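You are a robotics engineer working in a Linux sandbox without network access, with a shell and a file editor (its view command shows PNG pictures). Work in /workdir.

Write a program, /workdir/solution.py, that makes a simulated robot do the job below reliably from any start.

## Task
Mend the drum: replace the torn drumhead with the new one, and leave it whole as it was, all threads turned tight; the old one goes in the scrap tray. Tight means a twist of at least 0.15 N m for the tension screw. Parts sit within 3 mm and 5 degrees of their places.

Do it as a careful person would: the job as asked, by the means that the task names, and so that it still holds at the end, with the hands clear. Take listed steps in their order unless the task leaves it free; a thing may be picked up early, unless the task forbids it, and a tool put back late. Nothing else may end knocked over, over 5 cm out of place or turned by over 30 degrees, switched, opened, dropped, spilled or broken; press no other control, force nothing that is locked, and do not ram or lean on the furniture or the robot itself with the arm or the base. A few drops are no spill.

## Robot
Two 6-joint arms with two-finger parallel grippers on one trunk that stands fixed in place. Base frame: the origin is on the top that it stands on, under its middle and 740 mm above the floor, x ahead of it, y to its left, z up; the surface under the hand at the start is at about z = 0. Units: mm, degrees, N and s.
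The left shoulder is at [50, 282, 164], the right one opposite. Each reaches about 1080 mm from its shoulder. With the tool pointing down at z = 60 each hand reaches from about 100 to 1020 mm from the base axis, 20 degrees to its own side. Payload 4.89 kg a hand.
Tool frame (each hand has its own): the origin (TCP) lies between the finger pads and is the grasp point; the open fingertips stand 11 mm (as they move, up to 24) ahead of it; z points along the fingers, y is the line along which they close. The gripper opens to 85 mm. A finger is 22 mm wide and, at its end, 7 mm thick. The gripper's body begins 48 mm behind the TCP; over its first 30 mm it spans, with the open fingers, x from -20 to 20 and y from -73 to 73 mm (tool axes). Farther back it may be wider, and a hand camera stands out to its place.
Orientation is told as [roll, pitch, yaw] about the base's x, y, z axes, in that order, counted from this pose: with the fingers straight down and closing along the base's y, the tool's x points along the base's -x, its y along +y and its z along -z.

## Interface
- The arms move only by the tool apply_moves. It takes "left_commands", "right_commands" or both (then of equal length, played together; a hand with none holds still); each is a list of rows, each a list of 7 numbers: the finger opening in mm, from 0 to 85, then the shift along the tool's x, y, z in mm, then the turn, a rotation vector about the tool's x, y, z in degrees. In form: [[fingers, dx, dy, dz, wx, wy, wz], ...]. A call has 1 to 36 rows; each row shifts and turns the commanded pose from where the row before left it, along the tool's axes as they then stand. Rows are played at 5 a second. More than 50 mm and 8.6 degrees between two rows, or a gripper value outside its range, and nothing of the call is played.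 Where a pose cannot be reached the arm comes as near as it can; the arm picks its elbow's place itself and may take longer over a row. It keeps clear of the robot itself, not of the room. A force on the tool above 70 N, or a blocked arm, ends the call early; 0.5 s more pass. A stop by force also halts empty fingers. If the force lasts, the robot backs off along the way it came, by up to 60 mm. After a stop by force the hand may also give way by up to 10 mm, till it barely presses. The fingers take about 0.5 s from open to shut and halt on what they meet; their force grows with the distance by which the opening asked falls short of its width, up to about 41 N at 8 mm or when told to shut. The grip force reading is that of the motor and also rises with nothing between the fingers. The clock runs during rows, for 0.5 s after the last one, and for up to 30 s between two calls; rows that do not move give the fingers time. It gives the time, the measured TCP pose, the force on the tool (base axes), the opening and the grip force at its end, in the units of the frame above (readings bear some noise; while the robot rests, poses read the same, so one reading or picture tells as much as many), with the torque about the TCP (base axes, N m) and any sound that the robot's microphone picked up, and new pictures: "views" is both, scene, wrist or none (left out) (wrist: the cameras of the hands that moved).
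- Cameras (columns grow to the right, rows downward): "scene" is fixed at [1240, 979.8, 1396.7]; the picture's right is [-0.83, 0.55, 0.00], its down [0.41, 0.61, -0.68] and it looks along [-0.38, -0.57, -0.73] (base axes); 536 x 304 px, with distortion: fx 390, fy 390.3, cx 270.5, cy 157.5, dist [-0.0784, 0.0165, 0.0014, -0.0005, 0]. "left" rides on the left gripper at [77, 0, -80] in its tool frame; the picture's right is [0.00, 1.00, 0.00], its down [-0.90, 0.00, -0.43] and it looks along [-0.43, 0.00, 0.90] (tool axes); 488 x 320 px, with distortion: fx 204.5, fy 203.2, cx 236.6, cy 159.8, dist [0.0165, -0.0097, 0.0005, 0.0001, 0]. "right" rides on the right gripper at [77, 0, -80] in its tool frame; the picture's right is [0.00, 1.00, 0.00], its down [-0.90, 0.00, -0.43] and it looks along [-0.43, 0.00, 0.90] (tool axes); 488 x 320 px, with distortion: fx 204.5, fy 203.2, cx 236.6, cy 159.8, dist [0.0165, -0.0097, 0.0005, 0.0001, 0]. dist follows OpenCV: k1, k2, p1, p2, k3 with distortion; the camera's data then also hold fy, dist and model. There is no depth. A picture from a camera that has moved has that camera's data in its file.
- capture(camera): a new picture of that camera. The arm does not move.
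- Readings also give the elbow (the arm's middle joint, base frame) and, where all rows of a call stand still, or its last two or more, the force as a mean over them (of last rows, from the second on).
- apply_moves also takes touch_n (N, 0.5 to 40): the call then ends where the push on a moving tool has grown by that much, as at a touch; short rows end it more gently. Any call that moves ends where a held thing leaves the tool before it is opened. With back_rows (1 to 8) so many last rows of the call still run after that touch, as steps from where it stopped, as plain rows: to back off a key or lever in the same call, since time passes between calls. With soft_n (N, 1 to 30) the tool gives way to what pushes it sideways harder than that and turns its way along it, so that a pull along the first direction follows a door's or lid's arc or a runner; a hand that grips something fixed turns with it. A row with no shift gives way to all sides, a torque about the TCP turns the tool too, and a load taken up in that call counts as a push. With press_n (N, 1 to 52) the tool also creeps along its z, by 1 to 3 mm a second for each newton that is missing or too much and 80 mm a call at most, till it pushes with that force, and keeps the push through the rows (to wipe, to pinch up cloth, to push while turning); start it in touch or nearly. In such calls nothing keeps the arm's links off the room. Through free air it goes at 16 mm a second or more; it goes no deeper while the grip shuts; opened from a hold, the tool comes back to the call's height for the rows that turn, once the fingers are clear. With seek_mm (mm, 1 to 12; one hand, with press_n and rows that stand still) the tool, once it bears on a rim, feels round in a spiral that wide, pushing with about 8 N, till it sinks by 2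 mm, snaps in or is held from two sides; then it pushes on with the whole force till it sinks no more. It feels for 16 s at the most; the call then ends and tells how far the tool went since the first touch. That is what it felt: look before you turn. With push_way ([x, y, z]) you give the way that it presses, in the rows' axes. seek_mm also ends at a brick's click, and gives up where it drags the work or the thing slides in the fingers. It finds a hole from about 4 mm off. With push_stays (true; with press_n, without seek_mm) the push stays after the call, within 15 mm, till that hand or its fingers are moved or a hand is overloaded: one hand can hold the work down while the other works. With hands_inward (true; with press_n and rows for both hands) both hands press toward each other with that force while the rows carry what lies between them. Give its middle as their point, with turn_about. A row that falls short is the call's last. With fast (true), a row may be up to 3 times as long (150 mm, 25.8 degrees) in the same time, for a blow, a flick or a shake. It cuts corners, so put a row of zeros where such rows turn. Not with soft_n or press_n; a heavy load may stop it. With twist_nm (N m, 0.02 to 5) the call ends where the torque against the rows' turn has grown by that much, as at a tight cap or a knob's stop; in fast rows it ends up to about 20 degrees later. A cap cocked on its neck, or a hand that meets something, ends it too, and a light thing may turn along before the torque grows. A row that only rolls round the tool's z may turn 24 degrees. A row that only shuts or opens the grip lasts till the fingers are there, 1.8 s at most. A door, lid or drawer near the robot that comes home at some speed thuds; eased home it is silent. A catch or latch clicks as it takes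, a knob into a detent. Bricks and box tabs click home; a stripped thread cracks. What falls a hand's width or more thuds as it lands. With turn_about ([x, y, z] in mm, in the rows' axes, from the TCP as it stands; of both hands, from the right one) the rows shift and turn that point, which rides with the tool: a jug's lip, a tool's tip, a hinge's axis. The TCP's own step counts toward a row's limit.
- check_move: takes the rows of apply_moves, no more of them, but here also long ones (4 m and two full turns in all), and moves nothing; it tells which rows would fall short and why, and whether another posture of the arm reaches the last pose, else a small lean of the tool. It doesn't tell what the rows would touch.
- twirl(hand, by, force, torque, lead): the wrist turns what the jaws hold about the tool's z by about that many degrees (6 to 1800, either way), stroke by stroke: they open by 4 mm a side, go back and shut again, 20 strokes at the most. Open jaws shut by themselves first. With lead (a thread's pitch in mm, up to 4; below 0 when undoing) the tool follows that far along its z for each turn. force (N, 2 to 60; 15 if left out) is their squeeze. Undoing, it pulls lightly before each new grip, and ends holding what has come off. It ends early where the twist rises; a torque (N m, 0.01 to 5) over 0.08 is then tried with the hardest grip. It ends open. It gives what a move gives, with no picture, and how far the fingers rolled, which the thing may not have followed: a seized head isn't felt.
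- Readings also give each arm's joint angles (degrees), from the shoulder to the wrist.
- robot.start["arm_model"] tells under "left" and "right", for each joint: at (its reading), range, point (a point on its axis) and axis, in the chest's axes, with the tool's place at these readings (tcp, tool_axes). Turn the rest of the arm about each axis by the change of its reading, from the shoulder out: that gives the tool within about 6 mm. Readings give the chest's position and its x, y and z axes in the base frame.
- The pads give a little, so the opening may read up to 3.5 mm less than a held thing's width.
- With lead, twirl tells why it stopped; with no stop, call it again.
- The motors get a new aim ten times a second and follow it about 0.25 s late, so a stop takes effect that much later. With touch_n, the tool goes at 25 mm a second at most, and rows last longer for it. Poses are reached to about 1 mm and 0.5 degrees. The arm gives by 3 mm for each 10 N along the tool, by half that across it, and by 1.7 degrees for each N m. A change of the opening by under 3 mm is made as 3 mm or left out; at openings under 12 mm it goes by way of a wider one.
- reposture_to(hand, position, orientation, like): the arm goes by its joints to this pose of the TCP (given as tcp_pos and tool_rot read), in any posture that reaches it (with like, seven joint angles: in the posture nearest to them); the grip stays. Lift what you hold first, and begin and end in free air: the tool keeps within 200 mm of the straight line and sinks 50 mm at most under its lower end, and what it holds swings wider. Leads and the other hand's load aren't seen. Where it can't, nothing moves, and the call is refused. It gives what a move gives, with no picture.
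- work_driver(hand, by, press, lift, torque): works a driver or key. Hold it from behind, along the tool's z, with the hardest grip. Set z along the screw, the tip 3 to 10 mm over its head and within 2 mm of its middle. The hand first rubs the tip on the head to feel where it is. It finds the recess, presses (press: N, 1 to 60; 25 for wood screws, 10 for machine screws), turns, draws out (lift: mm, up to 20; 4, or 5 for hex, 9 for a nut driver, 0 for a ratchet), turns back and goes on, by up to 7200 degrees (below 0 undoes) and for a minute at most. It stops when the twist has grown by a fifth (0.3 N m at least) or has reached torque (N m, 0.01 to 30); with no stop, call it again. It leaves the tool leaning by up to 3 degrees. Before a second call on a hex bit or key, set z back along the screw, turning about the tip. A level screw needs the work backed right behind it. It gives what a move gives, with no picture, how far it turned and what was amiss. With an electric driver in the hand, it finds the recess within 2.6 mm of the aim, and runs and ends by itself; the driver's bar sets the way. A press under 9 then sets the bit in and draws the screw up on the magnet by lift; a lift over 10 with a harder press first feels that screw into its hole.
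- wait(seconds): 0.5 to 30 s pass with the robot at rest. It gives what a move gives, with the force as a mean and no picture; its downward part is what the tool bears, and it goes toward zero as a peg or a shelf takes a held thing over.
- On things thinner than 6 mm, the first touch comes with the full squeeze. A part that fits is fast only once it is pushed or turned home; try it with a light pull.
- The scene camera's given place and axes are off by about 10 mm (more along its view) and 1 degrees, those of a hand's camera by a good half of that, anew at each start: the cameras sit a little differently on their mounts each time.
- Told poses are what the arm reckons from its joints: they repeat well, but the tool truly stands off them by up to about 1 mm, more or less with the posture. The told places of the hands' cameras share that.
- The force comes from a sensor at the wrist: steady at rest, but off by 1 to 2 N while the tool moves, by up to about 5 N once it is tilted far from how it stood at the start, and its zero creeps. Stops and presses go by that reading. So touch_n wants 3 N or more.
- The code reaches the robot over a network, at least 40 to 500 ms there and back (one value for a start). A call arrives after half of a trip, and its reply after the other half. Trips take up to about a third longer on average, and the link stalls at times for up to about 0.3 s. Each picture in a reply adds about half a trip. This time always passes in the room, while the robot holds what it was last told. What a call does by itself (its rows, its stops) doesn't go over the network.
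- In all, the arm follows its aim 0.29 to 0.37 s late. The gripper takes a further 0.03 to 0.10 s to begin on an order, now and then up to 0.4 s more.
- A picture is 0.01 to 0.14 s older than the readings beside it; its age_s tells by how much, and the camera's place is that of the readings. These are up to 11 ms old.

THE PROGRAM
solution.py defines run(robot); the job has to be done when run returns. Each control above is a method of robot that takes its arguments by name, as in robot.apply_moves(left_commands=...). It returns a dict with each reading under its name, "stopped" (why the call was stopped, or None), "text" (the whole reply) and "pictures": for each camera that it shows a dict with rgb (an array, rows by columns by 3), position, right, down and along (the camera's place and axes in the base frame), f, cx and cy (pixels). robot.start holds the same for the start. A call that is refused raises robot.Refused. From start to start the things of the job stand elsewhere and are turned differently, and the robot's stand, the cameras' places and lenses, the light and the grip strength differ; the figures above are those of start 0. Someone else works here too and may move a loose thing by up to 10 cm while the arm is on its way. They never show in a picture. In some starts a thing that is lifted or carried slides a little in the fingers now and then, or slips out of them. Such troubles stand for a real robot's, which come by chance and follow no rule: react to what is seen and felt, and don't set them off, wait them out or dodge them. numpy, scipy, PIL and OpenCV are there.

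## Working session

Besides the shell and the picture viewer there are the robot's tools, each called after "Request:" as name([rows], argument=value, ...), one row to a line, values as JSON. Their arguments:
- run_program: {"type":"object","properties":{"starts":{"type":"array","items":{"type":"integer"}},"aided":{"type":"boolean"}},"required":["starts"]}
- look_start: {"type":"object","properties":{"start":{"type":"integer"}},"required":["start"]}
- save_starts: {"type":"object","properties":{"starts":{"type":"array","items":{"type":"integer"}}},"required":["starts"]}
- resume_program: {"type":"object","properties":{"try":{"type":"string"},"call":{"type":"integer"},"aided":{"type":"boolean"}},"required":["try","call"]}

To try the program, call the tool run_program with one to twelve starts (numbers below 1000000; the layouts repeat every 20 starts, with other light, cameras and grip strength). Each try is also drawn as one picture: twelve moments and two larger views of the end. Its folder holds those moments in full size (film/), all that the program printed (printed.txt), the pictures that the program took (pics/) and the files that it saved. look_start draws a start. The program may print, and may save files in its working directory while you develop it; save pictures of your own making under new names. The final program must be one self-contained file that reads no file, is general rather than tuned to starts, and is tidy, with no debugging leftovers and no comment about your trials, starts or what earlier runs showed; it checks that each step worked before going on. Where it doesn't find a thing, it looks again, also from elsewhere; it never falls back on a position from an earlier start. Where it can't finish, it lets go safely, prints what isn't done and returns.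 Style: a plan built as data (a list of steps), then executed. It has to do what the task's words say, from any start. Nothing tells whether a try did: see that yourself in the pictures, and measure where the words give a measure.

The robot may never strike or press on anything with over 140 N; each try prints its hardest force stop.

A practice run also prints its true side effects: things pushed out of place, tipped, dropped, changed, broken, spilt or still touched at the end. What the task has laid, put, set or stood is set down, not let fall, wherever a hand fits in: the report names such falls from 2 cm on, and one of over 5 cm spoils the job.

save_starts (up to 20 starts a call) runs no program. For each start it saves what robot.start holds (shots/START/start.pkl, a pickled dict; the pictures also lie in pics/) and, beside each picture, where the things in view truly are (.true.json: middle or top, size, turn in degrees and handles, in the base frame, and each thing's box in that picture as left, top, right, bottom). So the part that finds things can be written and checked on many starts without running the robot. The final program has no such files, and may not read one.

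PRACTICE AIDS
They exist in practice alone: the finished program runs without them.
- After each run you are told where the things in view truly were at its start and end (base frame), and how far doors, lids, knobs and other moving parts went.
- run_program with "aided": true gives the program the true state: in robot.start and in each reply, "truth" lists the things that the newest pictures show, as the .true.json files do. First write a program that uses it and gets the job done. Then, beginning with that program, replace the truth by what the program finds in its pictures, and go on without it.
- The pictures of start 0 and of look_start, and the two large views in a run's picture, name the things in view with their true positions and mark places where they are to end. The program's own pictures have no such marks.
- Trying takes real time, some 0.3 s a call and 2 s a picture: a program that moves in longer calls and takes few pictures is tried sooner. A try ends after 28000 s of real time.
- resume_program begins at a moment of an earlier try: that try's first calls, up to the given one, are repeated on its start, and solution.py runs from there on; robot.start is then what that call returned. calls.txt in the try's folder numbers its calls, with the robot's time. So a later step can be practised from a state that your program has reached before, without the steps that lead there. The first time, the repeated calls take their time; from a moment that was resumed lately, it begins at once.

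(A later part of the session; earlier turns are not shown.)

```bash
cd /workdir; sed -n 290,680p src/f_job.py
```

```text
                return True
            if arm.pose[2] > height + 2.5:
                break
        return False

    def touch_down(self, arm, point, z):
        """Bring the held screw's tip over a point and lower it towards z. Gives how far short it stops."""
        above = tip_pose(self.tip, at(point, point_of(arm.aim, self.tip)[2]), arm.aim[5])
        arm.settle(above, 0.5)
        arm.go(tip_pose(self.tip, at(point, z - 3), above[5]), step=GENTLY, touch_n=3.5)
        return point_of(arm.pose, self.tip)[2] - z

    def feel_in(self, arm, hole, z, slack):
        """Lower the held screw through a hole until its tip is about at z. Gives how far off the hole was found."""
        for offset in ROUND_ABOUT:
            if self.touch_down(arm, hole + offset, z) < slack:
                return offset
            arm.shift([0, 0, 4])
        self.tip = None
        raise Trouble("the screw does not find its hole")

    def find_tip(self, arm, expected=0.0):
        """Where the held screw's tip is in the tool's axes, as seen against the drumhead; None if it is not seen."""
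        def fit(lean):
            guess = point_of(now, hanging_tip(lean))
            agreement, seen = pinpoint(view, TIP.put([0, 0, now[5]], 0, lean * heading(now[5] + 90)[:2]), guess, guess[2])
            return agreement - 0.006 * abs(lean - expected), (at(seen, guess[2]) - now[:3]) @ axes(now)

        self.stow(self.other(arm))
        for yaw in arm.aim[5] + np.array([0, 50]):
            aside = (20 + 1.2 * expected) * heading(yaw)
            self.travel(arm, arm.fit(pose(at(self.places["drum"], TRAVEL_HEIGHT) + aside, yaw)))
            view, now = self.view(arm), arm.pose
            tip = max((fit(expected + more) for more in (0, -8, 8, -16, 16)), key=BY_SCORE)[1]
            agreement, tip = fit(lean_of(tip))
            if agreement > 0.5:
                return tip
        return None

    # ------------------------------------------------------------ taking screws out

    def take_out_screw(self, k):
        """Bring a screw to the stand from wherever it is."""
        moves = {"drum": self.unscrew, "hand": self.park_screw, "astray": self.look_for_screw}
        for _ in range(8):
            if self.screws[k] == "stand":
                return
            moves[self.screws[k]](k)
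        raise Trouble("the screw does not stay in the stand")

    def unscrew(self, k):
        arm, self.hole_of[k] = self.choose_hand_and_hole(k)
        start = self.over_screw(arm, k, 1)
        unloaded = arm.force
        self.grip_screw(arm)
        for stroke in range(16):
            if self.tops[k] > LOOSE_TOP - 0.5 and not self.holds_fast(arm, unloaded):
                break
            if stroke:
                unloaded = self.regrip(arm, start)
            self.turn(arm, k, STROKE)
        else:
            raise Trouble("the screw does not come out")
        self.holder, self.screws[k], self.tip = arm, "hand", hanging_tip(0)
        if not arm.shift([0, 0, 45], touch_n=GUARD):
            raise Trouble("the screw catches in the hoop")

    def park_screw(self, k):
        """Stand the held screw in its hole. One that hangs in an unknown way is laid down to be taken afresh."""
        arm, j = self.holder, self.hole_of[k]
        if self.tip is None:
            self.tip = self.find_tip(arm)
        if self.tip is None:
            return self.lay_screw_down(k, PLAIN_PICK)
        self.measure_stand(arm, j)
        self.approach(arm, self.hole_pose(arm, j, TUBE_TOP + 14, self.tip))
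        self.feel_in(arm, self.hole(j), PARKED_TOP - SCREW_LENGTH, 26)
        arm.fingers(SCREW_OPENING)
        self.screws[k] = "astray"

    def look_for_screw(self, k):
        """See whether a screw stands in the stand or in the drum; else find where it lies and pick it up."""
        arm, left_at = self.holder, at(self.holder.aim, 0)
        view = self.measure_stand(arm, self.hole_of[k])
        for j in self.free_holes():
            if screw_in_hole(view, self.hole(j), PARKED_TOP, TUBE, TUBE_TOP):
                self.screws[k], self.hole_of[k] = "stand", j
                return
        self.measure(arm, "drum")
        view = self.look(self.nearest_hand(self.lug(k)), at(self.lug(k), LOOSE_TOP), TRAVEL_HEIGHT)
        if screw_in_hole(view, self.lug(k), LOOSE_TOP, EAR, HOOP_ON_DRUM):
            self.screws[k], self.tops[k] = "drum", LOOSE_TOP
        else:
            self.pick_up_screw(k, *self.find_fallen_screw(left_at))

    # ------------------------------------------------------------ a screw that has fallen over

    def stray_brass(self, views):
        """The points at which pictures show brass that is neither an upright screw nor a drawing on the leaflet."""
        floors = [(self.places["drum"], 80, RIM_ON_DRUM + SKIN),
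                  (self.places["new head"], 44 if self.new_head == "drum" else 80, RIM_ON_STAND + SKIN)]
        if self.old_head == "tray":
            floors.append((self.places["old head"], 80, RIM_IN_TRAY + SKIN))
        tops = [at(self.lug(k), self.tops[k]) for k, where in self.screws.items() if where == "drum"]
        tops += [at(self.hole(j), PARKED_TOP) for j in range(4) if j not in self.free_holes()]
        known = [ROUND_SCREW.points + top for top in tops] + [ROUND_TUBE.points + self.hole(j) for j in range(4)]
        return brass_spots(views, floors, known + [ROUND_LEAFLET.put(self.places["leaflet"]).points])

    def find_fallen_screw(self, near):
        """The middle of a fallen screw's head, the direction of its tip, and whether it stands on its head."""
        middle = at(self.places["drum"] + self.places["stand"], 0) / 2
        around = [middle + [x, y, 0] for y in (0, 220, -220, 400, -400) for x in (-80, 90)]
        views, inspected, best = [], [], (0.0,)
        for count, point in enumerate([near, near, *around]):
            views.append(self.look(self.nearest_hand(point), point, 380, 180 * count + 90 * (count // 2)))
            spots = self.stray_brass(views)[:8] if count else []
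            for brass in sorted(spots, key=lambda brass: apart(brass, self.places["tray"]) < 50):
                if all(apart(brass, other) > 20 for other in inspected):
                    inspected.append(brass)
                    best = max(best, self.inspect_screw(views, brass), key=BY_SCORE)
                    if best[0] > AGREES["fallen screw"] + 0.1:
                        return best[1:]
        if best[0] < AGREES["fallen screw"]:
            raise Trouble("the fallen screw was not found")
        return best[1:]

    def inspect_screw(self, views, brass):
        """Look from both sides at what may be a fallen screw. Gives the agreement, and how it lies."""
        def fit(shape, views):
            place = max((search(view, shape, at(brass, 0), 12, brass[2]) for view in views), key=merit)[2]
            place, z, _ = refine(views, shape, place, brass[2], free_lift=True)
            agreement = match(views, shape, place, z)[0] * (np.linalg.norm(at(place, z) - brass) < 20)
            return agreement, at(place, z), place[2], shape is UPENDED_SCREW

        arm, way = self.nearest_hand(brass), fit(LYING_SCREW, views)[2]
        close = [self.look(arm, brass, max(TRAVEL_HEIGHT, brass[2] + 150), way + turn) for turn in (90, -90)]
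        if all(apart(point, brass) > 15 for point in self.stray_brass(close + views[-1:])):
            return (0.0,)
        return max(fit(LYING_SCREW, close), fit(UPENDED_SCREW, close), key=BY_SCORE)

    def top_edges(self, above):
        """Points along the edges of all that stands on the table and is higher than that."""
        points = self.scene().points
        return points[points[:, 2] > above]

    def picking_room(self, arm, head, way, pick, edges):
        p = picking_pose(arm, head, way, pick)
        body = limbs(arm, p, pick.width + 12)
        if body is None or self.room(arm, self.aloft(arm, p)) < 2 or room_by_leaflet(body, self.places) < 2:
            return -100.0
        return room_for_hand(p, pick.width + 12, edges[np.linalg.norm(edges - head, axis=1) < 220])

    def parkers(self, k):
        """The hands that can stand a screw in its hole after taking it lying."""
        tip = hanging_tip(STOOD_UP_LEAN)
        rooms = {arm: self.room(arm, self.hole_pose(arm, self.hole_of[k], TUBE_TOP, tip)) for arm in self.arms}
        return [arm for arm in self.arms if rooms[arm] >= min(5.0, max(rooms.values()))]

    def choose_pick(self, k, head, way, upended):
        """The hand and the pick for a fallen screw: one that can stand it up, or else the plainest that has room."""
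        def worth(choice):
            arm, pick = choice
            effort = np.abs([pick.along, pick.short, wrap(pick.turn, 90), pick.roll, pick.slant]) @ [4, 10, 6, 10, 2]
            effort = -4 * pick.slant if upended else effort
            failures = sum(apart(head, point) < 30 and pick[:3] == old[:3] for point, old in self.failed_picks)
            return min(self.picking_room(arm, head, way, pick, edges), 6.0) - effort / 100 - 3 * failures

        edges = self.top_edges(head[2] - 5)
        best = max(((arm, STANDING_UP) for arm in self.parkers(k)), key=worth)
        if upended or worth(best) < 1:
            best = max(itertools.product(self.arms, UPENDED_PICKS if upended else PICKS), key=worth)
        if worth(best) < -25:
            raise Trouble("no hand has room at the fallen screw")
        return best

    def pick_up_screw(self, k, head, way, upended):
        """Take a fallen screw. Unless the hand can then stand it up, it is laid down where there is more room."""
        if gaps_on_table(head, self.places)["tray"] < 80:
            self.measure(self.nearest_hand(head), "tray")
        arm, pick = self.choose_pick(k, head, way, upended)
        p = picking_pose(arm, head, way, pick)
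        self.holder = arm
        self.failed_picks.append((head, pick))
        self.stow(self.other(arm))
        self.approach(arm, raised(p, p[2] + 14), pick.width + 12)
        if not arm.go(raised(p, p[2] - 5), step=GENTLY, touch_n=4):
            arm.shift([0, 0, 1.5])
        arm.grasp("screw", pick.width / 4, 30.0)
        self.screws[k], self.tip = "hand", None
        if not arm.shift([0, 0, 40], step=5, touch_n=GUARD):
            raise Trouble("the screw is caught where it lies")
        self.failed_picks.pop()
        if upended:
            pick = TOPPLING if pick.slant else pick
        elif pick == STANDING_UP:
            self.tip = self.find_tip(arm, STOOD_UP_LEAN)
        if self.tip is None:
            self.lay_screw_down(k, pick)

    def lay_screw_down(self, k, pick):
        """Lower the held screw onto the bare table, turned so that it can be stood up from there."""
        def room(point, way):
            now = self.picking_room(arm, point, way, pick, edges)
            if now < 5:
                return now - 100
            return min(now, max(min(self.picking_room(parker, point, way + turn, STANDING_UP, edges)
                                    for turn in (-15, 15)) for parker in parkers))

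        arm, parkers, edges = self.holder, self.parkers(k), self.top_edges(0)
        points = [np.array([x, y, 12.5]) for x in np.arange(300, 630, 25) for y in np.arange(-480, 500, 25)]
        gaps = np.array([min(*gaps_on_table(point, self.places).values(), 80) for point in points])
        costs = np.array([apart(point, self.places["stand"]) for point in points]) - 10 * gaps
        best = (-100.0,)
        for index, way in itertools.product(np.argsort(costs)[:40], range(0, 360, 30)):
            best = max(best, (room(points[index], way), index, way))
            if best[0] > 12:
                break
        if best[0] < -95:
            raise Trouble("there is no free place for the screw")
        p = picking_pose(arm, points[best[1]], best[2], pick)
        self.approach(arm, raised(p, p[2] + SCREW_LENGTH))
        arm.go(raised(p, p[2] - 8), step=GENTLY, touch_n=4)
        arm.fingers(arm.opening + 14)
        self.screws[k] = "astray"

    # ------------------------------------------------------------ putting screws in

    def put_in_screw(self, k):
        self.take_out_screw(k)
        j = self.hole_of[k]

        def room(arm):
            return min(self.upright_room(arm, self.lug(k), SCREW_GRIP), self.upright_room(arm, self.hole(j), PARKED_TOP), 30.0)

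        arm = max(self.arms, key=room)
        self.measure_stand(arm, j)
        self.holder, self.screws[k], self.tip = arm, "astray", None
        self.approach(arm, self.hole_pose(arm, j, PARKED_TOP - SCREW_LENGTH, hanging_tip(0)), SCREW_OPENING)
        self.grip_screw(arm)
        self.screws[k] = "hand"
        arm.shift([0, 0, 45], step=10)
        self.start_screw(arm, k)

    def find_shell(self, arm):
        """The place of the shell under the hoop: by its screws, or else by how the hoop was laid on it."""
        view = self.measure(arm, "drum")
        shell = self.places["drum"] + self.hoop_offset
        heads = [SCREW.put(LUGS[k], self.tops[k]) for k, where in self.screws.items() if where == "drum"]
        return refine([view], sum(heads, Shape(period=90)), shell)[0] if len(heads) > 1 else shell

    def start_screw(self, arm, k):
        """Bring the held screw through its ear into its lug, and turn it in by one turn."""
        self.tip = self.find_tip(arm)
        if self.tip is None or lean_of(self.tip):
            raise Trouble("the screw hangs askew in the fingers")
        lug = spot(self.find_shell(arm), LUGS[k])
        yaw = arm.mid_yaw(lug) + STROKE / 2
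        self.approach(arm, tip_pose(self.tip, at(self.lug(k), EAR_TOP + 14), yaw))
        unloaded = arm.rest()
        lug += self.feel_in(arm, self.lug(k), LUG_TOP + 14, 4) / 2
        through_ear = arm.aim
        if not any(self.try_thread(arm, lug + offset, yaw, unloaded) for offset in ROUND_ABOUT[:7]):
            arm.go(raised(arm.aim, through_ear[2]), through_ear, step=3)
            self.tip = None
            raise Trouble("the screw does not find its thread")
        self.screws[k], self.tops[k] = "drum", LOOSE_TOP
        unloaded = self.regrip(arm, pose(at(point_of(arm.pose, self.tip), SCREW_GRIP), yaw))
        self.turn(arm, k, -STROKE, twist_nm=0.1)
        if not self.holds_fast(arm, unloaded):
            self.screws[k], self.tip = "hand", None
            raise Trouble("the screw has not taken the thread")
        arm.fingers(SCREW_OPENING)

    def try_thread(self, arm, point, yaw, unloaded):
        """Set the held screw down at a point, let the lug's mouth centre it, and turn it. True if it has caught."""
        clear = at(point_of(arm.aim, self.tip), LUG_TOP + 5)
        arm.go(tip_pose(self.tip, clear, arm.aim[5]), tip_pose(self.tip, clear, yaw))
        short = self.touch_down(arm, point, LOOSE_TOP - SCREW_LENGTH - 2)
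        if short < -2:
            return False
        if short > 3:
            self.play({arm: [arm.aim] * 6}, press_n=4, soft_n=1)
            arm.trust_readings(1.0)
        arm.go(tip_pose(self.tip, point_of(arm.aim, self.tip), yaw - 60), press_n=4)
        arm.trust_readings(1.0)
        return self.holds_fast(arm, unloaded)

    def run_screw_down(self, k, step=23.5, twist=0.1):
        """Turn a screw in until it bears on the hoop. Gives the hand, and the pose at which its strokes begin."""
        arm = max(self.arms, key=lambda arm: min(self.upright_room(arm, self.lug(k), SCREW_GRIP), 30.0))
        start = self.over_screw(arm, k, -1)
        self.grip_screw(arm)
        for _ in range(10):
            if not self.turn(arm, k, -STROKE, step, twist_nm=twist):
                arm.fingers(SCREW_OPENING)
                return arm, start
            self.regrip(arm, start)
        raise Trouble("the screw turns without going down")

    def tighten_screw(self, k):
        arm, start = self.run_screw_down(k, 12.0, 0.08)
        arm.roll(start[5])
        arm.rest()
        unloaded = arm.twist
        self.grip_screw(arm)
        for _ in range(40):
            self.turn(arm, k, -2.5 if arm.twist - unloaded > 0.06 else -4.0)
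            if arm.twist - unloaded > TIGHT:
                return arm.fingers(SCREW_OPENING)
        raise Trouble("the screw does not get tight")

    # ------------------------------------------------------------ the hoop

    def hoop_pose(self, arm, hold, place, z, tilt=LEVEL):
        """The pose in which the fingers straddle the hoop's wall between two ears."""
        out, frame = place[2] + hold.angle, turned([*tilt, 0])
        tips = at(place, z) + frame @ (HOOP_WALL * heading(out) + HOOP_GRIP * UP)
        rot = frame @ axes(pose(tips, out + hold.turn)) @ turned([0, hold.slant, 0])
        return arm.fit(pose_from(tips - FINGERTIP * rot[:, 2], rot, out + hold.turn))

    def hoop_room(self, arm, hold, *stations):
        """The room that a hand has for carrying the hoop from one station (place, height, tilt) to another."""
        poses, load = [self.hoop_pose(arm, hold, *station) for station in stations], hoop_load(hold)
        room = min(self.room(arm, q, load) for p in poses for q in np.linspace(p, self.aloft(arm, p, load), 4))
        return room if room < 0 or self.way(arm, poses[0], poses[-1], load) else 0.0

    def choose_hoop_hold(self, *stations, holds=None):
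        """The hand and the hold with most room for carrying the hoop, and that room."""
        holds = holds or itertools.product(self.arms, PLAIN_HOLDS)
        choices = [(arm, hold, min(self.hoop_room(arm, hold, *stations), 25.0)) for arm, hold in holds]
        return max(choices, key=lambda choice: choice[2])

    def holds_on_fallen_hoop(self, station):
        """The hands and holds that best take the hoop as it lies: clear of other things, and not leaning much."""
        def worth(choice):
            arm, hold = choice
            p = self.hoop_pose(arm, hold, *station)
            room = min(room_for_hand(p, HOOP_OPENING, edges[np.linalg.norm(edges - p[:3], axis=1) < 200]), 8.0)
            room = min(room, self.hoop_room(arm, hold, station)) if room > -5 else room
            return room - (np.hypot(*p[3:5]) + 0.5 * abs(hold.slant) + abs(wrap(hold.angle - 45, 90))) / 40

        edges = self.top_edges(0)
        ranked = sorted(((worth(choice), choice) for choice in itertools.product(self.arms, ALL_HOLDS)), key=lambda pair: -pair[0])
        if ranked[0][0] < -5:
            raise Trouble("no hand has room at the fallen hoop")
        return [choice for value, choice in ranked[:10] if value > ranked[0][0] - 1]

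    def grip_hoop(self, arm, hold, *station):
        self.stow(self.other(arm))
        p = self.hoop_pose(arm, hold, *station)
        self.approach(arm, p - np.r_[25 * axes(p)[:, 2], 0, 0, 0], HOOP_OPENING)
        if not arm.go(p, touch_n=GUARD) and np.linalg.norm(arm.pose[:3] - p[:3]) > 4:
            raise Trouble("the fingers met something at the hoop")
        arm.settle(arm.aim)
        arm.grasp("hoop", 1.5, 8.0)

    def clearing_shift(self, station):
        """How the hoop must be drawn aside so that it catches under no lug and no head's rim when it is lifted."""
        points, shift = LOOSE_HOOP.put(*station).points, np.zeros(3)
        eaves = [("drum", 108, RIM_ON_DRUM)] + [("new head", 93, RIM_ON_STAND)] * (self.new_head == "stand")
        for name, radius, height in eaves:
            below = points[points[:, 2] < height + 3, :2] - self.places[name][:2]
            overlap = radius - np.linalg.norm(below, axis=1).min(initial=radius)
            shift += overlap * heading(bearing(station[0] - self.places[name]))
        return shift

    def lift_hoop(self, arm, hold, *station):
        self.grip_hoop(arm, hold, *station)
        arm.load = hoop_load(hold)
        self.holder, self.hold, self.hoop = arm, hold, "hand"
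        aside = arm.aim + np.r_[self.clearing_shift(station) + 5 * UP, 0, 0, 0]
        arm.go(aside, raised(aside, aside[2] + 25), step=5)

    def lower_hoop(self, arm, z):
        """Lower the held hoop until it rests. Gives how much higher than z that is."""
        rest = self.hoop_pose(arm, self.hold, self.patch, z)[2]
        if arm.go(raised(arm.aim, min(arm.aim[2], rest + 24)), touch_n=GUARD):
            arm.go(raised(arm.aim, rest - 5), step=GENTLY, touch_n=GUARD)
        return arm.pose[2] - rest

    def free_patch(self, station, holds=None):
        """A patch of the table for the hoop that looks bare, with a hand and a hold that bring it there."""
        source, at_source = station[0], self.choose_hoop_hold(station, holds=holds)[2]
        points = [np.array([x, y, 0.0]) for x in np.arange(200, 640, 15) for y in np.arange(-600, 600, 15)]
        gaps = np.array([min(*gaps_on_table(point, self.places).values(), 130) for point in points])
        cramped = [max(0, *(290 - apart(point, arm.base) for arm in self.arms)) for point in points]
        costs = 0.2 * np.array(cramped) + 0.01 * np.array([apart(point, source) for point in points]) - gaps
        tried, seen = [], []
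        for index in np.argsort(costs):
            point = points[index]
            if gaps[index] < 100 or any(apart(point, other) < 25 for other in tried):
```

```bash
cd /workdir; cat src/c_vision.py src/d_shapes.py
```

```text
# ---------------------------------------------------------------- seeing

FINGER_ROW = 178


class Shape:
    """The edges of a thing as points with their directions, and the round walls that hide some.

    A wall is the middle of its foot, its axis, its radius and its height.
    """

    def __init__(self, points=(), tangents=(), walls=(), period=0.0):
        self.points = np.reshape(points, (-1, 3)).astype(float)
        self.tangents = np.reshape(tangents, (-1, 3)).astype(float)
        self.walls = np.reshape(walls, (-1, 8)).astype(float)
        self.period = period

    def __add__(self, other):
        return Shape(np.vstack([self.points, other.points]), np.vstack([self.tangents, other.tangents]),
                     np.vstack([self.walls, other.walls]), max(self.period, other.period))

    def put(self, place, lift=0.0, tilt=LEVEL):
        rot, shift = turned([*tilt, 0]) @ turned([0, 0, place[2]]), at(place, lift)
        walls = np.hstack([self.walls[:, :3] @ rot.T + shift, self.walls[:, 3:6] @ rot.T, self.walls[:, 6:]])
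        return Shape(self.points @ rot.T + shift, self.tangents @ rot.T, walls, self.period)

    def repeating(self, period):
        return Shape(self.points, self.tangents, self.walls, period)


def ring(radius, z, count=None):
    angles = np.linspace(0, 360, count or int(np.clip(1.3 * radius, 16, 64)), endpoint=False)
    return Shape(z * UP + radius * heading(angles), heading(angles + 90))


def wall(radius, low, high):
    return Shape(walls=[0, 0, low, *UP, radius, high - low])


def line(a, b, step=8.0):
    a, b = np.array(a, float), np.array(b, float)
    length = np.linalg.norm(b - a)
    share = np.linspace(2.5 / length, 1 - 2.5 / length, int(length / step) + 2)[:, None]
    return Shape(a + share * (b - a), np.tile((b - a) / length, (len(share), 1)))


def oblong(half_x, half_y, z):
    corners = [(half_x * i, half_y * j, z) for i, j in ((1, 1), (-1, 1), (-1, -1), (1, -1))]
    return sum((line(corners[k - 1], corners[k]) for k in range(4)), Shape())


class View:
    """One picture of a hand's camera. `mount` corrects the camera's told place and axes."""

    def __init__(self, picture, mount):
        self.picture, self.mount = picture, mount
        self.rgb = cv2.GaussianBlur(picture["rgb"].astype(np.float32), (0, 0), 0.7)
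        self.slopes = [cv2.Sobel(self.rgb, cv2.CV_32F, *d, scale=1 / 8) for d in ((1, 0), (0, 1))]
        self.faint = 1.5 + 0.03 * float(np.median(self.rgb[:FINGER_ROW]))
        self.blind, self.walls = np.zeros(self.rgb.shape[:2], np.uint8), Shape().walls

    def camera(self, mount=None):
        mount = self.mount if mount is None else mount
        told = np.array([self.picture[k] for k in ("right", "down", "along")], float)
        return np.array(self.picture["position"], float) + mount[:3] @ told, turned(mount[3:]) @ told

    def project(self, points, mount=None):
        """Pixels of points in the base frame; far outside the picture for what the lens does not take in."""
        position, rot = self.camera(mount)
        local = (points - position) @ rot.T
        x, y = np.moveaxis(local[..., :2] / np.maximum(local[..., 2:], 1e-3), -1, 0)
        r2 = np.minimum(x * x + y * y, 2.5)
        k1, k2, p1, p2, k3 = self.picture.get("dist", np.zeros(5))
        radial = 1 + r2 * (k1 + r2 * (k2 + r2 * k3))
        u = x * radial + 2 * p1 * x * y + p2 * (r2 + 2 * x * x)
        v = y * radial + 2 * p2 * x * y + p1 * (r2 + 2 * y * y)
        pixels = np.stack([self.picture["f"] * u + self.picture["cx"],
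                           self.picture.get("fy", self.picture["f"]) * v + self.picture["cy"]], axis=-1)
        return np.where(r2[..., None] < 2.5, pixels, -1e3)

    def covers(self, pixels, margin=3):
        u, v = pixels[..., 0], pixels[..., 1]
        inside = (u > margin) & (u < self.rgb.shape[1] - 1 - margin) & (v > margin) & (v < FINGER_ROW)
        return inside & (self.blind[(inside * v + 0.5).astype(int), (inside * u + 0.5).astype(int)] == 0)

    def outline(self, clouds):
        """Which pixels lie within the outline of one of some clouds of points."""
        mask = np.zeros_like(self.blind)
        for pixels in map(self.project, clouds):
            pixels = np.round(pixels[pixels[:, 0] > -1e3]).astype(np.int32)
            if len(pixels):
                cv2.fillConvexPoly(mask, cv2.convexHull(pixels), 1)
        return mask

    def behind(self, scene):
        """This picture, knowing of the walls in a scene that hide other things."""
        view = View(self.picture, self.mount)
        view.walls = scene.walls
        return view

    def without(self, scene, clouds):
        """This picture, blind to the edges of a scene and to all within some clouds of points."""
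        view = self.behind(scene)
        ends = np.stack([self.project(scene.points + by * scene.tangents) for by in (-5, 5)], axis=1)
        ends = np.round(ends[view.unhidden(scene.points) & (ends > -1e3).all(axis=(1, 2))]).astype(np.int32)
        view.blind = cv2.polylines(self.outline(clouds), list(ends), False, 1, 3)
        view.slopes = [slope * (view.blind == 0)[..., None] for slope in self.slopes]
        return view

    def unhidden(self, points, walls=()):
        """Which points are not behind a wall."""
        ray = self.camera()[0] - points
        ray /= np.linalg.norm(ray, axis=-1, keepdims=True)
        free = np.ones(points.shape[:-1], bool)
        for foot, axis, (radius, height) in (np.split(row, [3, 6]) for row in (*self.walls, *walls)):
            d = points - foot
            z, climb = d @ axis, ray @ axis
            a, b = np.maximum(1 - climb**2, 1e-9), (d * ray).sum(-1) - z * climb
            square = b * b - a * ((d * d).sum(-1) - z * z - radius**2)
            for sign in (-1, 1):
                far = (-b + sign * np.sqrt(np.maximum(square, 0))) / a
                free &= ~((square > 0) & (far > 0.55) & (np.abs(z + far * climb - height / 2) < height / 2))
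        return free

    def sees(self, shape):
        return self.unhidden(shape.points, shape.walls) & self.covers(self.project(shape.points))

    def edges(self, shape, chosen):
        """How strongly the picture changes across and along the shape's edges, in units of a faint edge."""
        pixels = self.project(shape.points[chosen])
        along = self.project(shape.points[chosen] + shape.tangents[chosen]) - pixels
        along /= np.maximum(np.linalg.norm(along, axis=1, keepdims=True), 1e-6)
        gx, gy = (cv2.remap(s, pixels[None].astype(np.float32), None, cv2.INTER_CUBIC)[0] for s in self.slopes)
        across = ((gx * along[:, 1:] - gy * along[:, :1]) ** 2).mean(1)
        lengthwise = ((gx * along[:, :1] + gy * along[:, 1:]) ** 2).mean(1)
        return across / self.faint**2, lengthwise / self.faint**2

    def from_above(self, xs, ys, z):
        """The picture as if it showed the plane at height z, and which part of that plane it covers."""
        pixels = self.project(np.stack(np.broadcast_arrays(xs[:, None], ys[None], float(z)), axis=-1))
        flat = cv2.remap(self.rgb, pixels.astype(np.float32), None, cv2.INTER_LINEAR, borderMode=cv2.BORDER_REPLICATE)
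        return flat, self.covers(pixels)


def guesses(view, shape, near, reach, count=4):
    """The places within reach of a given one at which a shape's edges fit a picture best."""
    cell = 2.5 if reach < 200 else 3.5
    span = np.linalg.norm(shape.points[:, :2], axis=1).max()
    pad = int(span / cell) + 2
    xs, ys = (np.arange(a - reach - pad * cell, a + reach + pad * cell, cell) for a in near[:2])
    fields = {}
    for z in set(shape.points[:, 2]):
        flat, covered = view.from_above(xs, ys, z)
        gx, gy = (cv2.Sobel(flat, cv2.CV_32F, *d, scale=1 / 8) for d in ((0, 1), (1, 0)))
        xx, yy, xy = (gx * gx).mean(2), (gy * gy).mean(2), (gx * gy).mean(2)
        weight = covered / (xx + yy + view.faint**2)
        fields[z] = ((yy - xx) * weight).astype(np.float32), (-2 * xy * weight).astype(np.float32), covered
    size = len(xs) - 2 * pad, len(ys) - 2 * pad
    best, best_yaw = np.zeros(size), np.zeros(size)
    for yaw in near[2] - shape.period / 2 + np.arange(0, max(shape.period, 1), np.degrees(1.6 * cell / span)):
        spun = shape.put([0, 0, yaw])
        doubled = 2 * np.arctan2(spun.tangents[:, 1], spun.tangents[:, 0])
        total, seen = np.zeros(size, np.float32), np.zeros(size, np.float32)
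        for (i, j), z, angle in zip(np.round(spun.points[:, :2] / cell).astype(int) + pad, shape.points[:, 2], doubled):
            cosine, sine, covered = (f[i:i + size[0], j:j + size[1]] for f in fields[z])
            total += float(np.cos(angle)) * cosine + float(np.sin(angle)) * sine
            seen += covered
        score = total / np.maximum(seen, 0.7 * len(doubled))
        best_yaw[score > best] = yaw
        best = np.maximum(best, score)
    peaks = np.argwhere((best == ndimage.maximum_filter(best, 9)) & (best > 0.1))
    peaks = sorted(peaks, key=lambda ij: -best[tuple(ij)])[:count]
    return [np.array([xs[i + pad], ys[j + pad], best_yaw[i, j]]) for i, j in peaks]


def edge_forms(view, points):
    """For each point of the room a matrix F: a line through it in the direction t runs along an edge by t F t."""
    gx, gy = view.slopes
    weight = 1 / ((gx * gx + gy * gy).mean(2) + view.faint**2)
    pixels = view.project(points).astype(np.float32)
    seen = view.covers(pixels) & view.unhidden(points)
    cosine, sine = (cv2.remap(cv2.GaussianBlur(field.mean(2) * weight, (0, 0), 1.5), pixels, None, cv2.INTER_LINEAR)
                    * seen for field in (gy * gy - gx * gx, -2 * gx * gy))
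    position, rot = view.camera()
    local = (points - position) @ rot.T
    right, down = (np.moveaxis(rot[i] - local[..., i:i + 1] / local[..., 2:] * rot[2], -1, 0) for i in range(2))
    return right[:, None] * (cosine * right + sine * down) + down[:, None] * (sine * right - cosine * down)


def buried(points, walls, depth):
    """Which points lie deeper than that in the table, or within or under upright walls."""
    inside = points[..., 2] < -depth
    for x, y, z, *_, radius, height in walls:
        within = np.hypot(points[..., 0] - x, points[..., 1] - y) < radius - depth
        inside |= within & (points[..., 2] < z + height - depth)
    return inside


def lying_guesses(views, rings, near, count=12):
    """The ways (place, lift, tilt) in which large rings fit several pictures best, at any height and tilt."""
    cell, pad, size = 6.0, 16, (51, 51, 22)
    corner = at(near, 0) - cell * (np.array([size[0] // 2, size[1] // 2, 0]) + pad)
    grid = corner + cell * np.stack(np.indices(np.add(size, 2 * pad)), axis=-1)
    forms = sum(edge_forms(view, grid.reshape(len(grid), -1, 3)) for view in views).reshape(3, 3, *grid.shape[:3])
    forms[:, :, buried(grid, views[0].walls, cell)] = -len(views) * np.eye(3)[..., None]
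    upper = np.triu_indices(3)
    forms = forms[upper].astype(np.float32)
    tilts = [slope * heading(way)[:2] for slope in range(0, 91, 7)
             for way in np.linspace(0, 360, 1 + int(50 * np.sin(np.radians(slope))), endpoint=False)]
    found = []
    for tilt in tilts:
        spun, score = rings.put([0, 0, 0], 0, tilt), np.zeros(size, np.float32)
        for (i, j, k), tangent in zip(np.round(spun.points / cell).astype(int) + pad, spun.tangents):
            for weight, form in zip((np.outer(tangent, tangent) * (2 - np.eye(3)))[upper].tolist(), forms):
                score += weight * form[i:i + size[0], j:j + size[1], k:k + size[2]]
        found.append((score.max(), grid[tuple(np.add(np.unravel_index(score.argmax(), size), pad))], tilt))
    found.sort(key=lambda guess: -guess[0])
    return [(at(point, 0), point[2], tilt) for _, point, tilt in found[:count]]


def match(views, shape, place, lift=0.0, tilt=LEVEL):
    """How well a shape at a place agrees with pictures (0 to 1), and the share of it that they cover."""
    placed = shape.put(place, lift, tilt)
    scores, covered = [], np.zeros(len(shape.points), bool)
    for view in views:
        chosen = view.sees(placed)
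        covered |= view.covers(view.project(placed.points))
        if chosen.any():
            across, lengthwise = view.edges(placed, chosen)
            scores.append((across - lengthwise) / (across + lengthwise + 1))
    return (float(np.concatenate(scores).mean()) if scores else 0.0), float(covered.mean())


def refine(views, shape, place, lift=0.0, tilt=LEVEL, free_lift=False, free_tilt=False):
    """Slide a shape onto the edges in the pictures. Gives its place, its lift and its tilt."""
    state = np.array([*place, lift, *tilt], float)
    free = [0, 1] + [2] * (shape.period > 0) + [3] * free_lift + [4, 5] * free_tilt
    swing = np.degrees(1 / np.linalg.norm(shape.points[:, :2], axis=1).max())
    unit = np.array([1.0, 1.0, swing, 2.0, 2 * swing, 2 * swing])[free]
    for reach in (4.0, 4.0) * free_tilt + (2.0, 0.6):
        chosen = [(view, view.sees(shape.put(state, state[3], state[4:]))) for view in views]
        chosen = [(view, mask) for view, mask in chosen if mask.any()]

        def misfit(change):
            trial = state.copy()
            trial[free] += change * unit
            placed = shape.put(trial, trial[3], trial[4:])
            return -sum(np.log1p(view.edges(placed, mask)[0]).sum() for view, mask in chosen)

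        corners = reach * np.vstack([np.zeros(len(free)), np.eye(len(free))])
        options = dict(initial_simplex=corners, xatol=0.03, fatol=1.0, maxfev=100 * max(len(free), 3))
        state[free] += optimize.minimize(misfit, corners[0], method="Nelder-Mead", options=options).x * unit
    return state[:3], state[3], state[4:]


def merit(fit):
    return fit[0] * min(fit[1] / 0.6, 1.0)


def best_lie(views, shape, starts):
    """Slide a shape onto the edges from several starts (place, lift, tilt). Gives the best agreement, and that lie."""
    def agreement(lie):
        return merit(match(views, shape, *lie)) - buried(shape.put(*lie).points, views[0].walls, 3.0).mean()

    lie = max((refine(views, shape, *start, True, True) for start in starts), key=agreement)
    return agreement(lie), lie


def search(view, shape, near, reach, lift=0.0):
    """The best fit of a shape in a picture within reach of a place: (agreement, share covered, place)."""
    found = [(0.0, 0.0, near)]
    for guess in guesses(view, shape.put([0, 0, 0], lift), near, reach):
        place = refine([view], shape, guess, lift)[0]
        found.append((*match([view], shape, place, lift), place))
    return max(found, key=merit)


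def pinpoint(view, shape, near, lift=0.0):
    """The best fit of a small shape within a few mm of a point: (agreement, place)."""
    places = [refine([view], shape, at(near, 0) + offset, lift)[0] for offset in ROUND_ABOUT]
    return max(((np.prod(match([view], shape, place, lift)), place) for place in places), key=BY_SCORE)


def calibrate(views, marks, starts):
    """Find how a camera sits on its mount. Gives the typical miss in pixels.

    A mark is (shape, height); starts[v, m] is about where picture v shows mark m.
    """
    mount, heights = views[0].mount, np.array([z for _, z in marks], float)
    for loss in ("soft_l1", "soft_l1", "cauchy"):
        seen = []
        for (v, m), start in starts.items():
            shape, z = marks[m]
            if match([views[v]], shape, start, z)[1] == 1:
                place = refine([views[v]], shape, start, z)[0]
                if match([views[v]], shape, place, z)[0] > 0.5:
                    seen.append((v, m, place, views[v].project(at(place, z))))
        spots = np.array([np.median([s[2][:2] for s in seen if s[1] == m] or [(0, 0)], axis=0) for m in range(len(marks))])

        def errors(x):
            points = np.c_[x[6:].reshape(-1, 2), heights]
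            pixels = [view.project(points, x[:6]) for view in views]
            return np.concatenate([pixels[v][m] - pixel for v, m, _, pixel in seen] + [x[:3] / 30, x[3:6] / 3])

        solution = optimize.least_squares(errors, np.r_[mount, spots.ravel()], loss=loss, f_scale=0.3, max_nfev=40)
        mount[:], spots = solution.x[:6], solution.x[6:].reshape(-1, 2)
        starts = {(v, m): at(spots[m], 0) for v in range(len(views)) for m in {s[1] for s in seen}}
    return float(np.median(np.abs(solution.fun))) if len(seen) >= 14 else np.inf


# ---------------------------------------------------------------- what the things look like

LUGS = 96.0 * heading(90.0 * np.arange(4))
HOLES = np.array([[x, 0.0, 0.0] for x in (-70.0, -23.3, 23.3, 70.0)])
HOOP_WALL = 82.0
SCREW_LENGTH = 67.0
SCREW_TOP, LOOSE_TOP, PARKED_TOP = 127.0, 133.5, 75.0
TUBE_TOP, LUG_TOP, EAR_TOP, TRAY_TOP = 45.0, 72.0, 97.0, 27.0
RIM_ON_DRUM, RIM_ON_STAND, RIM_IN_TRAY, HOOP_ON_DRUM, SKIN = 83.0, 31.0, 5.0, 92.0, 19.0


def several(shape, spots, lift=0.0):
    return sum((shape.put(at(point, 0), lift) for point in spots), Shape())


SCREW = ring(12, 0, count=24) + wall(12, -14, 0)
ROUND_SCREW = ring(15, 1) + ring(15, -15) + ring(9, -32)
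ROUND_TUBE = ring(12, TUBE_TOP) + ring(12, 3)
TUBE = ring(3.9, 0, count=12) + ring(10.25, 0, count=20)
EAR = ring(8.7, 5, count=20) + ring(4.6, 5, count=12)
LUG = ring(4.7, 0, count=16) + ring(7.6, 0, count=20)
LUG_TOPS = several(LUG, LUGS, LUG_TOP)
TIP_END = np.linspace(110, 250, 9)
TIP = (Shape(2.4 * heading(TIP_END) + 2 * UP, heading(TIP_END + 90))
       + line((0, 2.4, 0), (0, 2.4, 20), 3) + line((0, -2.4, 0), (0, -2.4, 20), 3))
SCREW_OUTLINE = (((-7, 4, 0), (-7, 14, 0)), ((-8, 12.2, 0), (8, 12.2, 0)), ((7, 5, 0), (7, 14, 0)),
                 ((6, 5.5, -3), (24, 5.5, -3)), ((22, 2.4, -6), (43, 2.4, -6)), ((40, 2.4, -10), (60, 2.4, -10)))
LYING_SCREW = sum((line(*np.multiply(ends, [1, side, 1]), 3) for ends in SCREW_OUTLINE for side in (1, -1)),
                  Shape(period=360))
UPENDED_SCREW = ring(12.2, 7, count=24) + ring(12.2, -7, count=24) + ring(5.5, 23, count=12) + wall(12, -7, 7)
DOT = ring(20.5, SKIN, count=48)
HEAD = ring(78.5, SKIN - 1) + ring(85, 6) + wall(78, 0, SKIN - 1) + wall(84.5, 0, 6)
SHELL = ring(76, 100) + ring(70, 100) + wall(75, 0, 100)
HOOP_RINGS = ring(84.3, 21) + ring(80, 21) + wall(84, 0, 21)
HOOP = (HOOP_RINGS + several(EAR, LUGS)).repeating(90)
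BAND = sum((ring(radius, z, count=36) for radius in (80, 84.3) for z in (0, 21)), wall(HOOP_WALL, 0, 21))
LOOSE_HOOP = (BAND + several(EAR, LUGS)).repeating(90)
UPTURNED_HOOP = (BAND + several(EAR, LUGS, 16)).repeating(90)
LARGE_RINGS = ring(HOOP_WALL, 0, count=20) + ring(HOOP_WALL, 21, count=20).put([0, 0, 9])
PLATE = oblong(95.3, 25.3, 3).repeating(180)
POST = ring(44, RIM_ON_STAND + SKIN)
TRAY = oblong(102.3, 102.3, TRAY_TOP).repeating(90)
LEAFLET_FOOT = line((96, -210, 2), (96, 210, 2))
LEAFLET = LEAFLET_FOOT + line((97, 210, 2), (1, 210, 170), 4) + line((97, -210, 2), (1, -210, 170), 4)
ROUND_LEAFLET = sum((oblong(96 - 11 * n, 214, 33 * n).put([-7 * n, 0, 0]) for n in range(9)), Shape())
MARKS = {
    "drum": [(SCREW, SCREW_TOP, lug) for lug in LUGS],
    "stand": [(TUBE, TUBE_TOP, hole) for hole in HOLES],
    "new head": [(DOT.put([0, 0, 0], -SKIN), RIM_ON_STAND + SKIN, np.zeros(3))],
}


def find_leaflet(views):
    """The place of the leaflet that stands between the arms: first lines that may be its foot, then its sides."""
    def agreement(place, shape=LEAFLET):
        return np.prod(match(views, shape, place))

    y = np.mean([view.picture["position"][1] for view in views]) / 2
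    grid = np.array([[(x, y, yaw) for x in np.arange(130.0, 280.0, 2)] for yaw in np.arange(-8.0, 8.1)])
    scores = np.array([[agreement(place, LEAFLET_FOOT) for place in row] for row in grid])
    peaks = scores == ndimage.maximum_filter(scores, 3)
    places = []
    for foot in grid[peaks][np.argsort(-scores[peaks])[:5]]:
        place = max((foot + shift * heading(foot[2] + 90) for shift in np.arange(-400, 400, 2)), key=agreement)
        places.append(refine(views, LEAFLET.repeating(360), place)[0])
    return max(places, key=agreement)


def screw_head(view, near, top, within):
    """The middle of an upright screw's head close to a point, or None if the picture shows none."""
    agreement, place = pinpoint(view, SCREW, near, top)
    return place if agreement > 0.6 and apart(place, near) < within else None


def screw_in_hole(view, hole, top, bare, lift):
    """Whether a picture shows a screw's head over a hole rather than the bare hole."""
    return pinpoint(view, SCREW, hole, top)[0] > max(0.55, pinpoint(view, bare, hole, lift)[0])


def brass_in(view, known):
    """Which pixels of a picture show brass, leaving out those round things given as clouds of points."""
    rgb = view.rgb[:FINGER_ROW] + 3
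    coolness = rgb[..., 2] / rgb[..., 0]
    on_table = (coolness > np.percentile(coolness, 60)) & (coolness < np.percentile(coolness, 90))
    grey = np.median((rgb / rgb[..., 1:2])[on_table], axis=0)
    hue, saturation, value = np.moveaxis(cv2.cvtColor(rgb / grey, cv2.COLOR_RGB2HSV), -1, 0)
    gleam = (hue > 52) & (hue < 110) & (saturation > 0.15) & (value > 200)
    brass = gleam | (hue > 30) & (hue < 70) & (saturation > 0.5)
    return (brass & (view.outline(known)[:FINGER_ROW] == 0)).astype(np.float32)


def brass_spots(views, floors, known):
    """Where two pictures or more show brass on the table or on a round floor (place, radius, height), best first."""
    grid = np.stack(np.meshgrid(np.arange(150.0, 740.0, 3), np.arange(-620.0, 620.0, 3), 10.0), axis=-1)[:, :, 0]
    for place, radius, height in floors:
        grid[np.linalg.norm(grid[..., :2] - place[:2], axis=-1) < radius, 2] += height
    shares = [cv2.remap(brass_in(view, known), view.project(grid).astype(np.float32), None, cv2.INTER_LINEAR)
              for view in views]
    second, best = np.sort(ndimage.gaussian_filter(shares, (0, 2.5, 2.5)), axis=0)[-2:]
    score = second * (1 + best)
    peaks = (score == ndimage.maximum_filter(score, 15)) & (second > 0.08)
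    return grid[peaks][np.argsort(-score[peaks])]


def gaps_on_table(point, places):
    """How far a point of the table is from each thing's footprint, the arms' feet and the table's edges."""
    def box(place, half_x, half_y):
        local = np.abs(turned([0, 0, -place[2]]) @ at(point[:2] - place[:2], 0))[:2] - [half_x, half_y]
        return np.linalg.norm(np.maximum(local, 0)) + min(local.max(), 0)

    return {
        "drum": apart(point, places["drum"]) - 104,
        "new head": apart(point, places["new head"]) - 127,
        "stand": box(places["stand"], 95, 25),
        "tray": box(places["tray"], 103, 103),
        "leaflet": box(places["leaflet"], 96, 210),
        "arms": apart([point[0], abs(point[1])], [60, 420]) - 100,
        "edges": min(720 - point[0], 590 - abs(point[1] - places["leaflet"][1])),
    }
```

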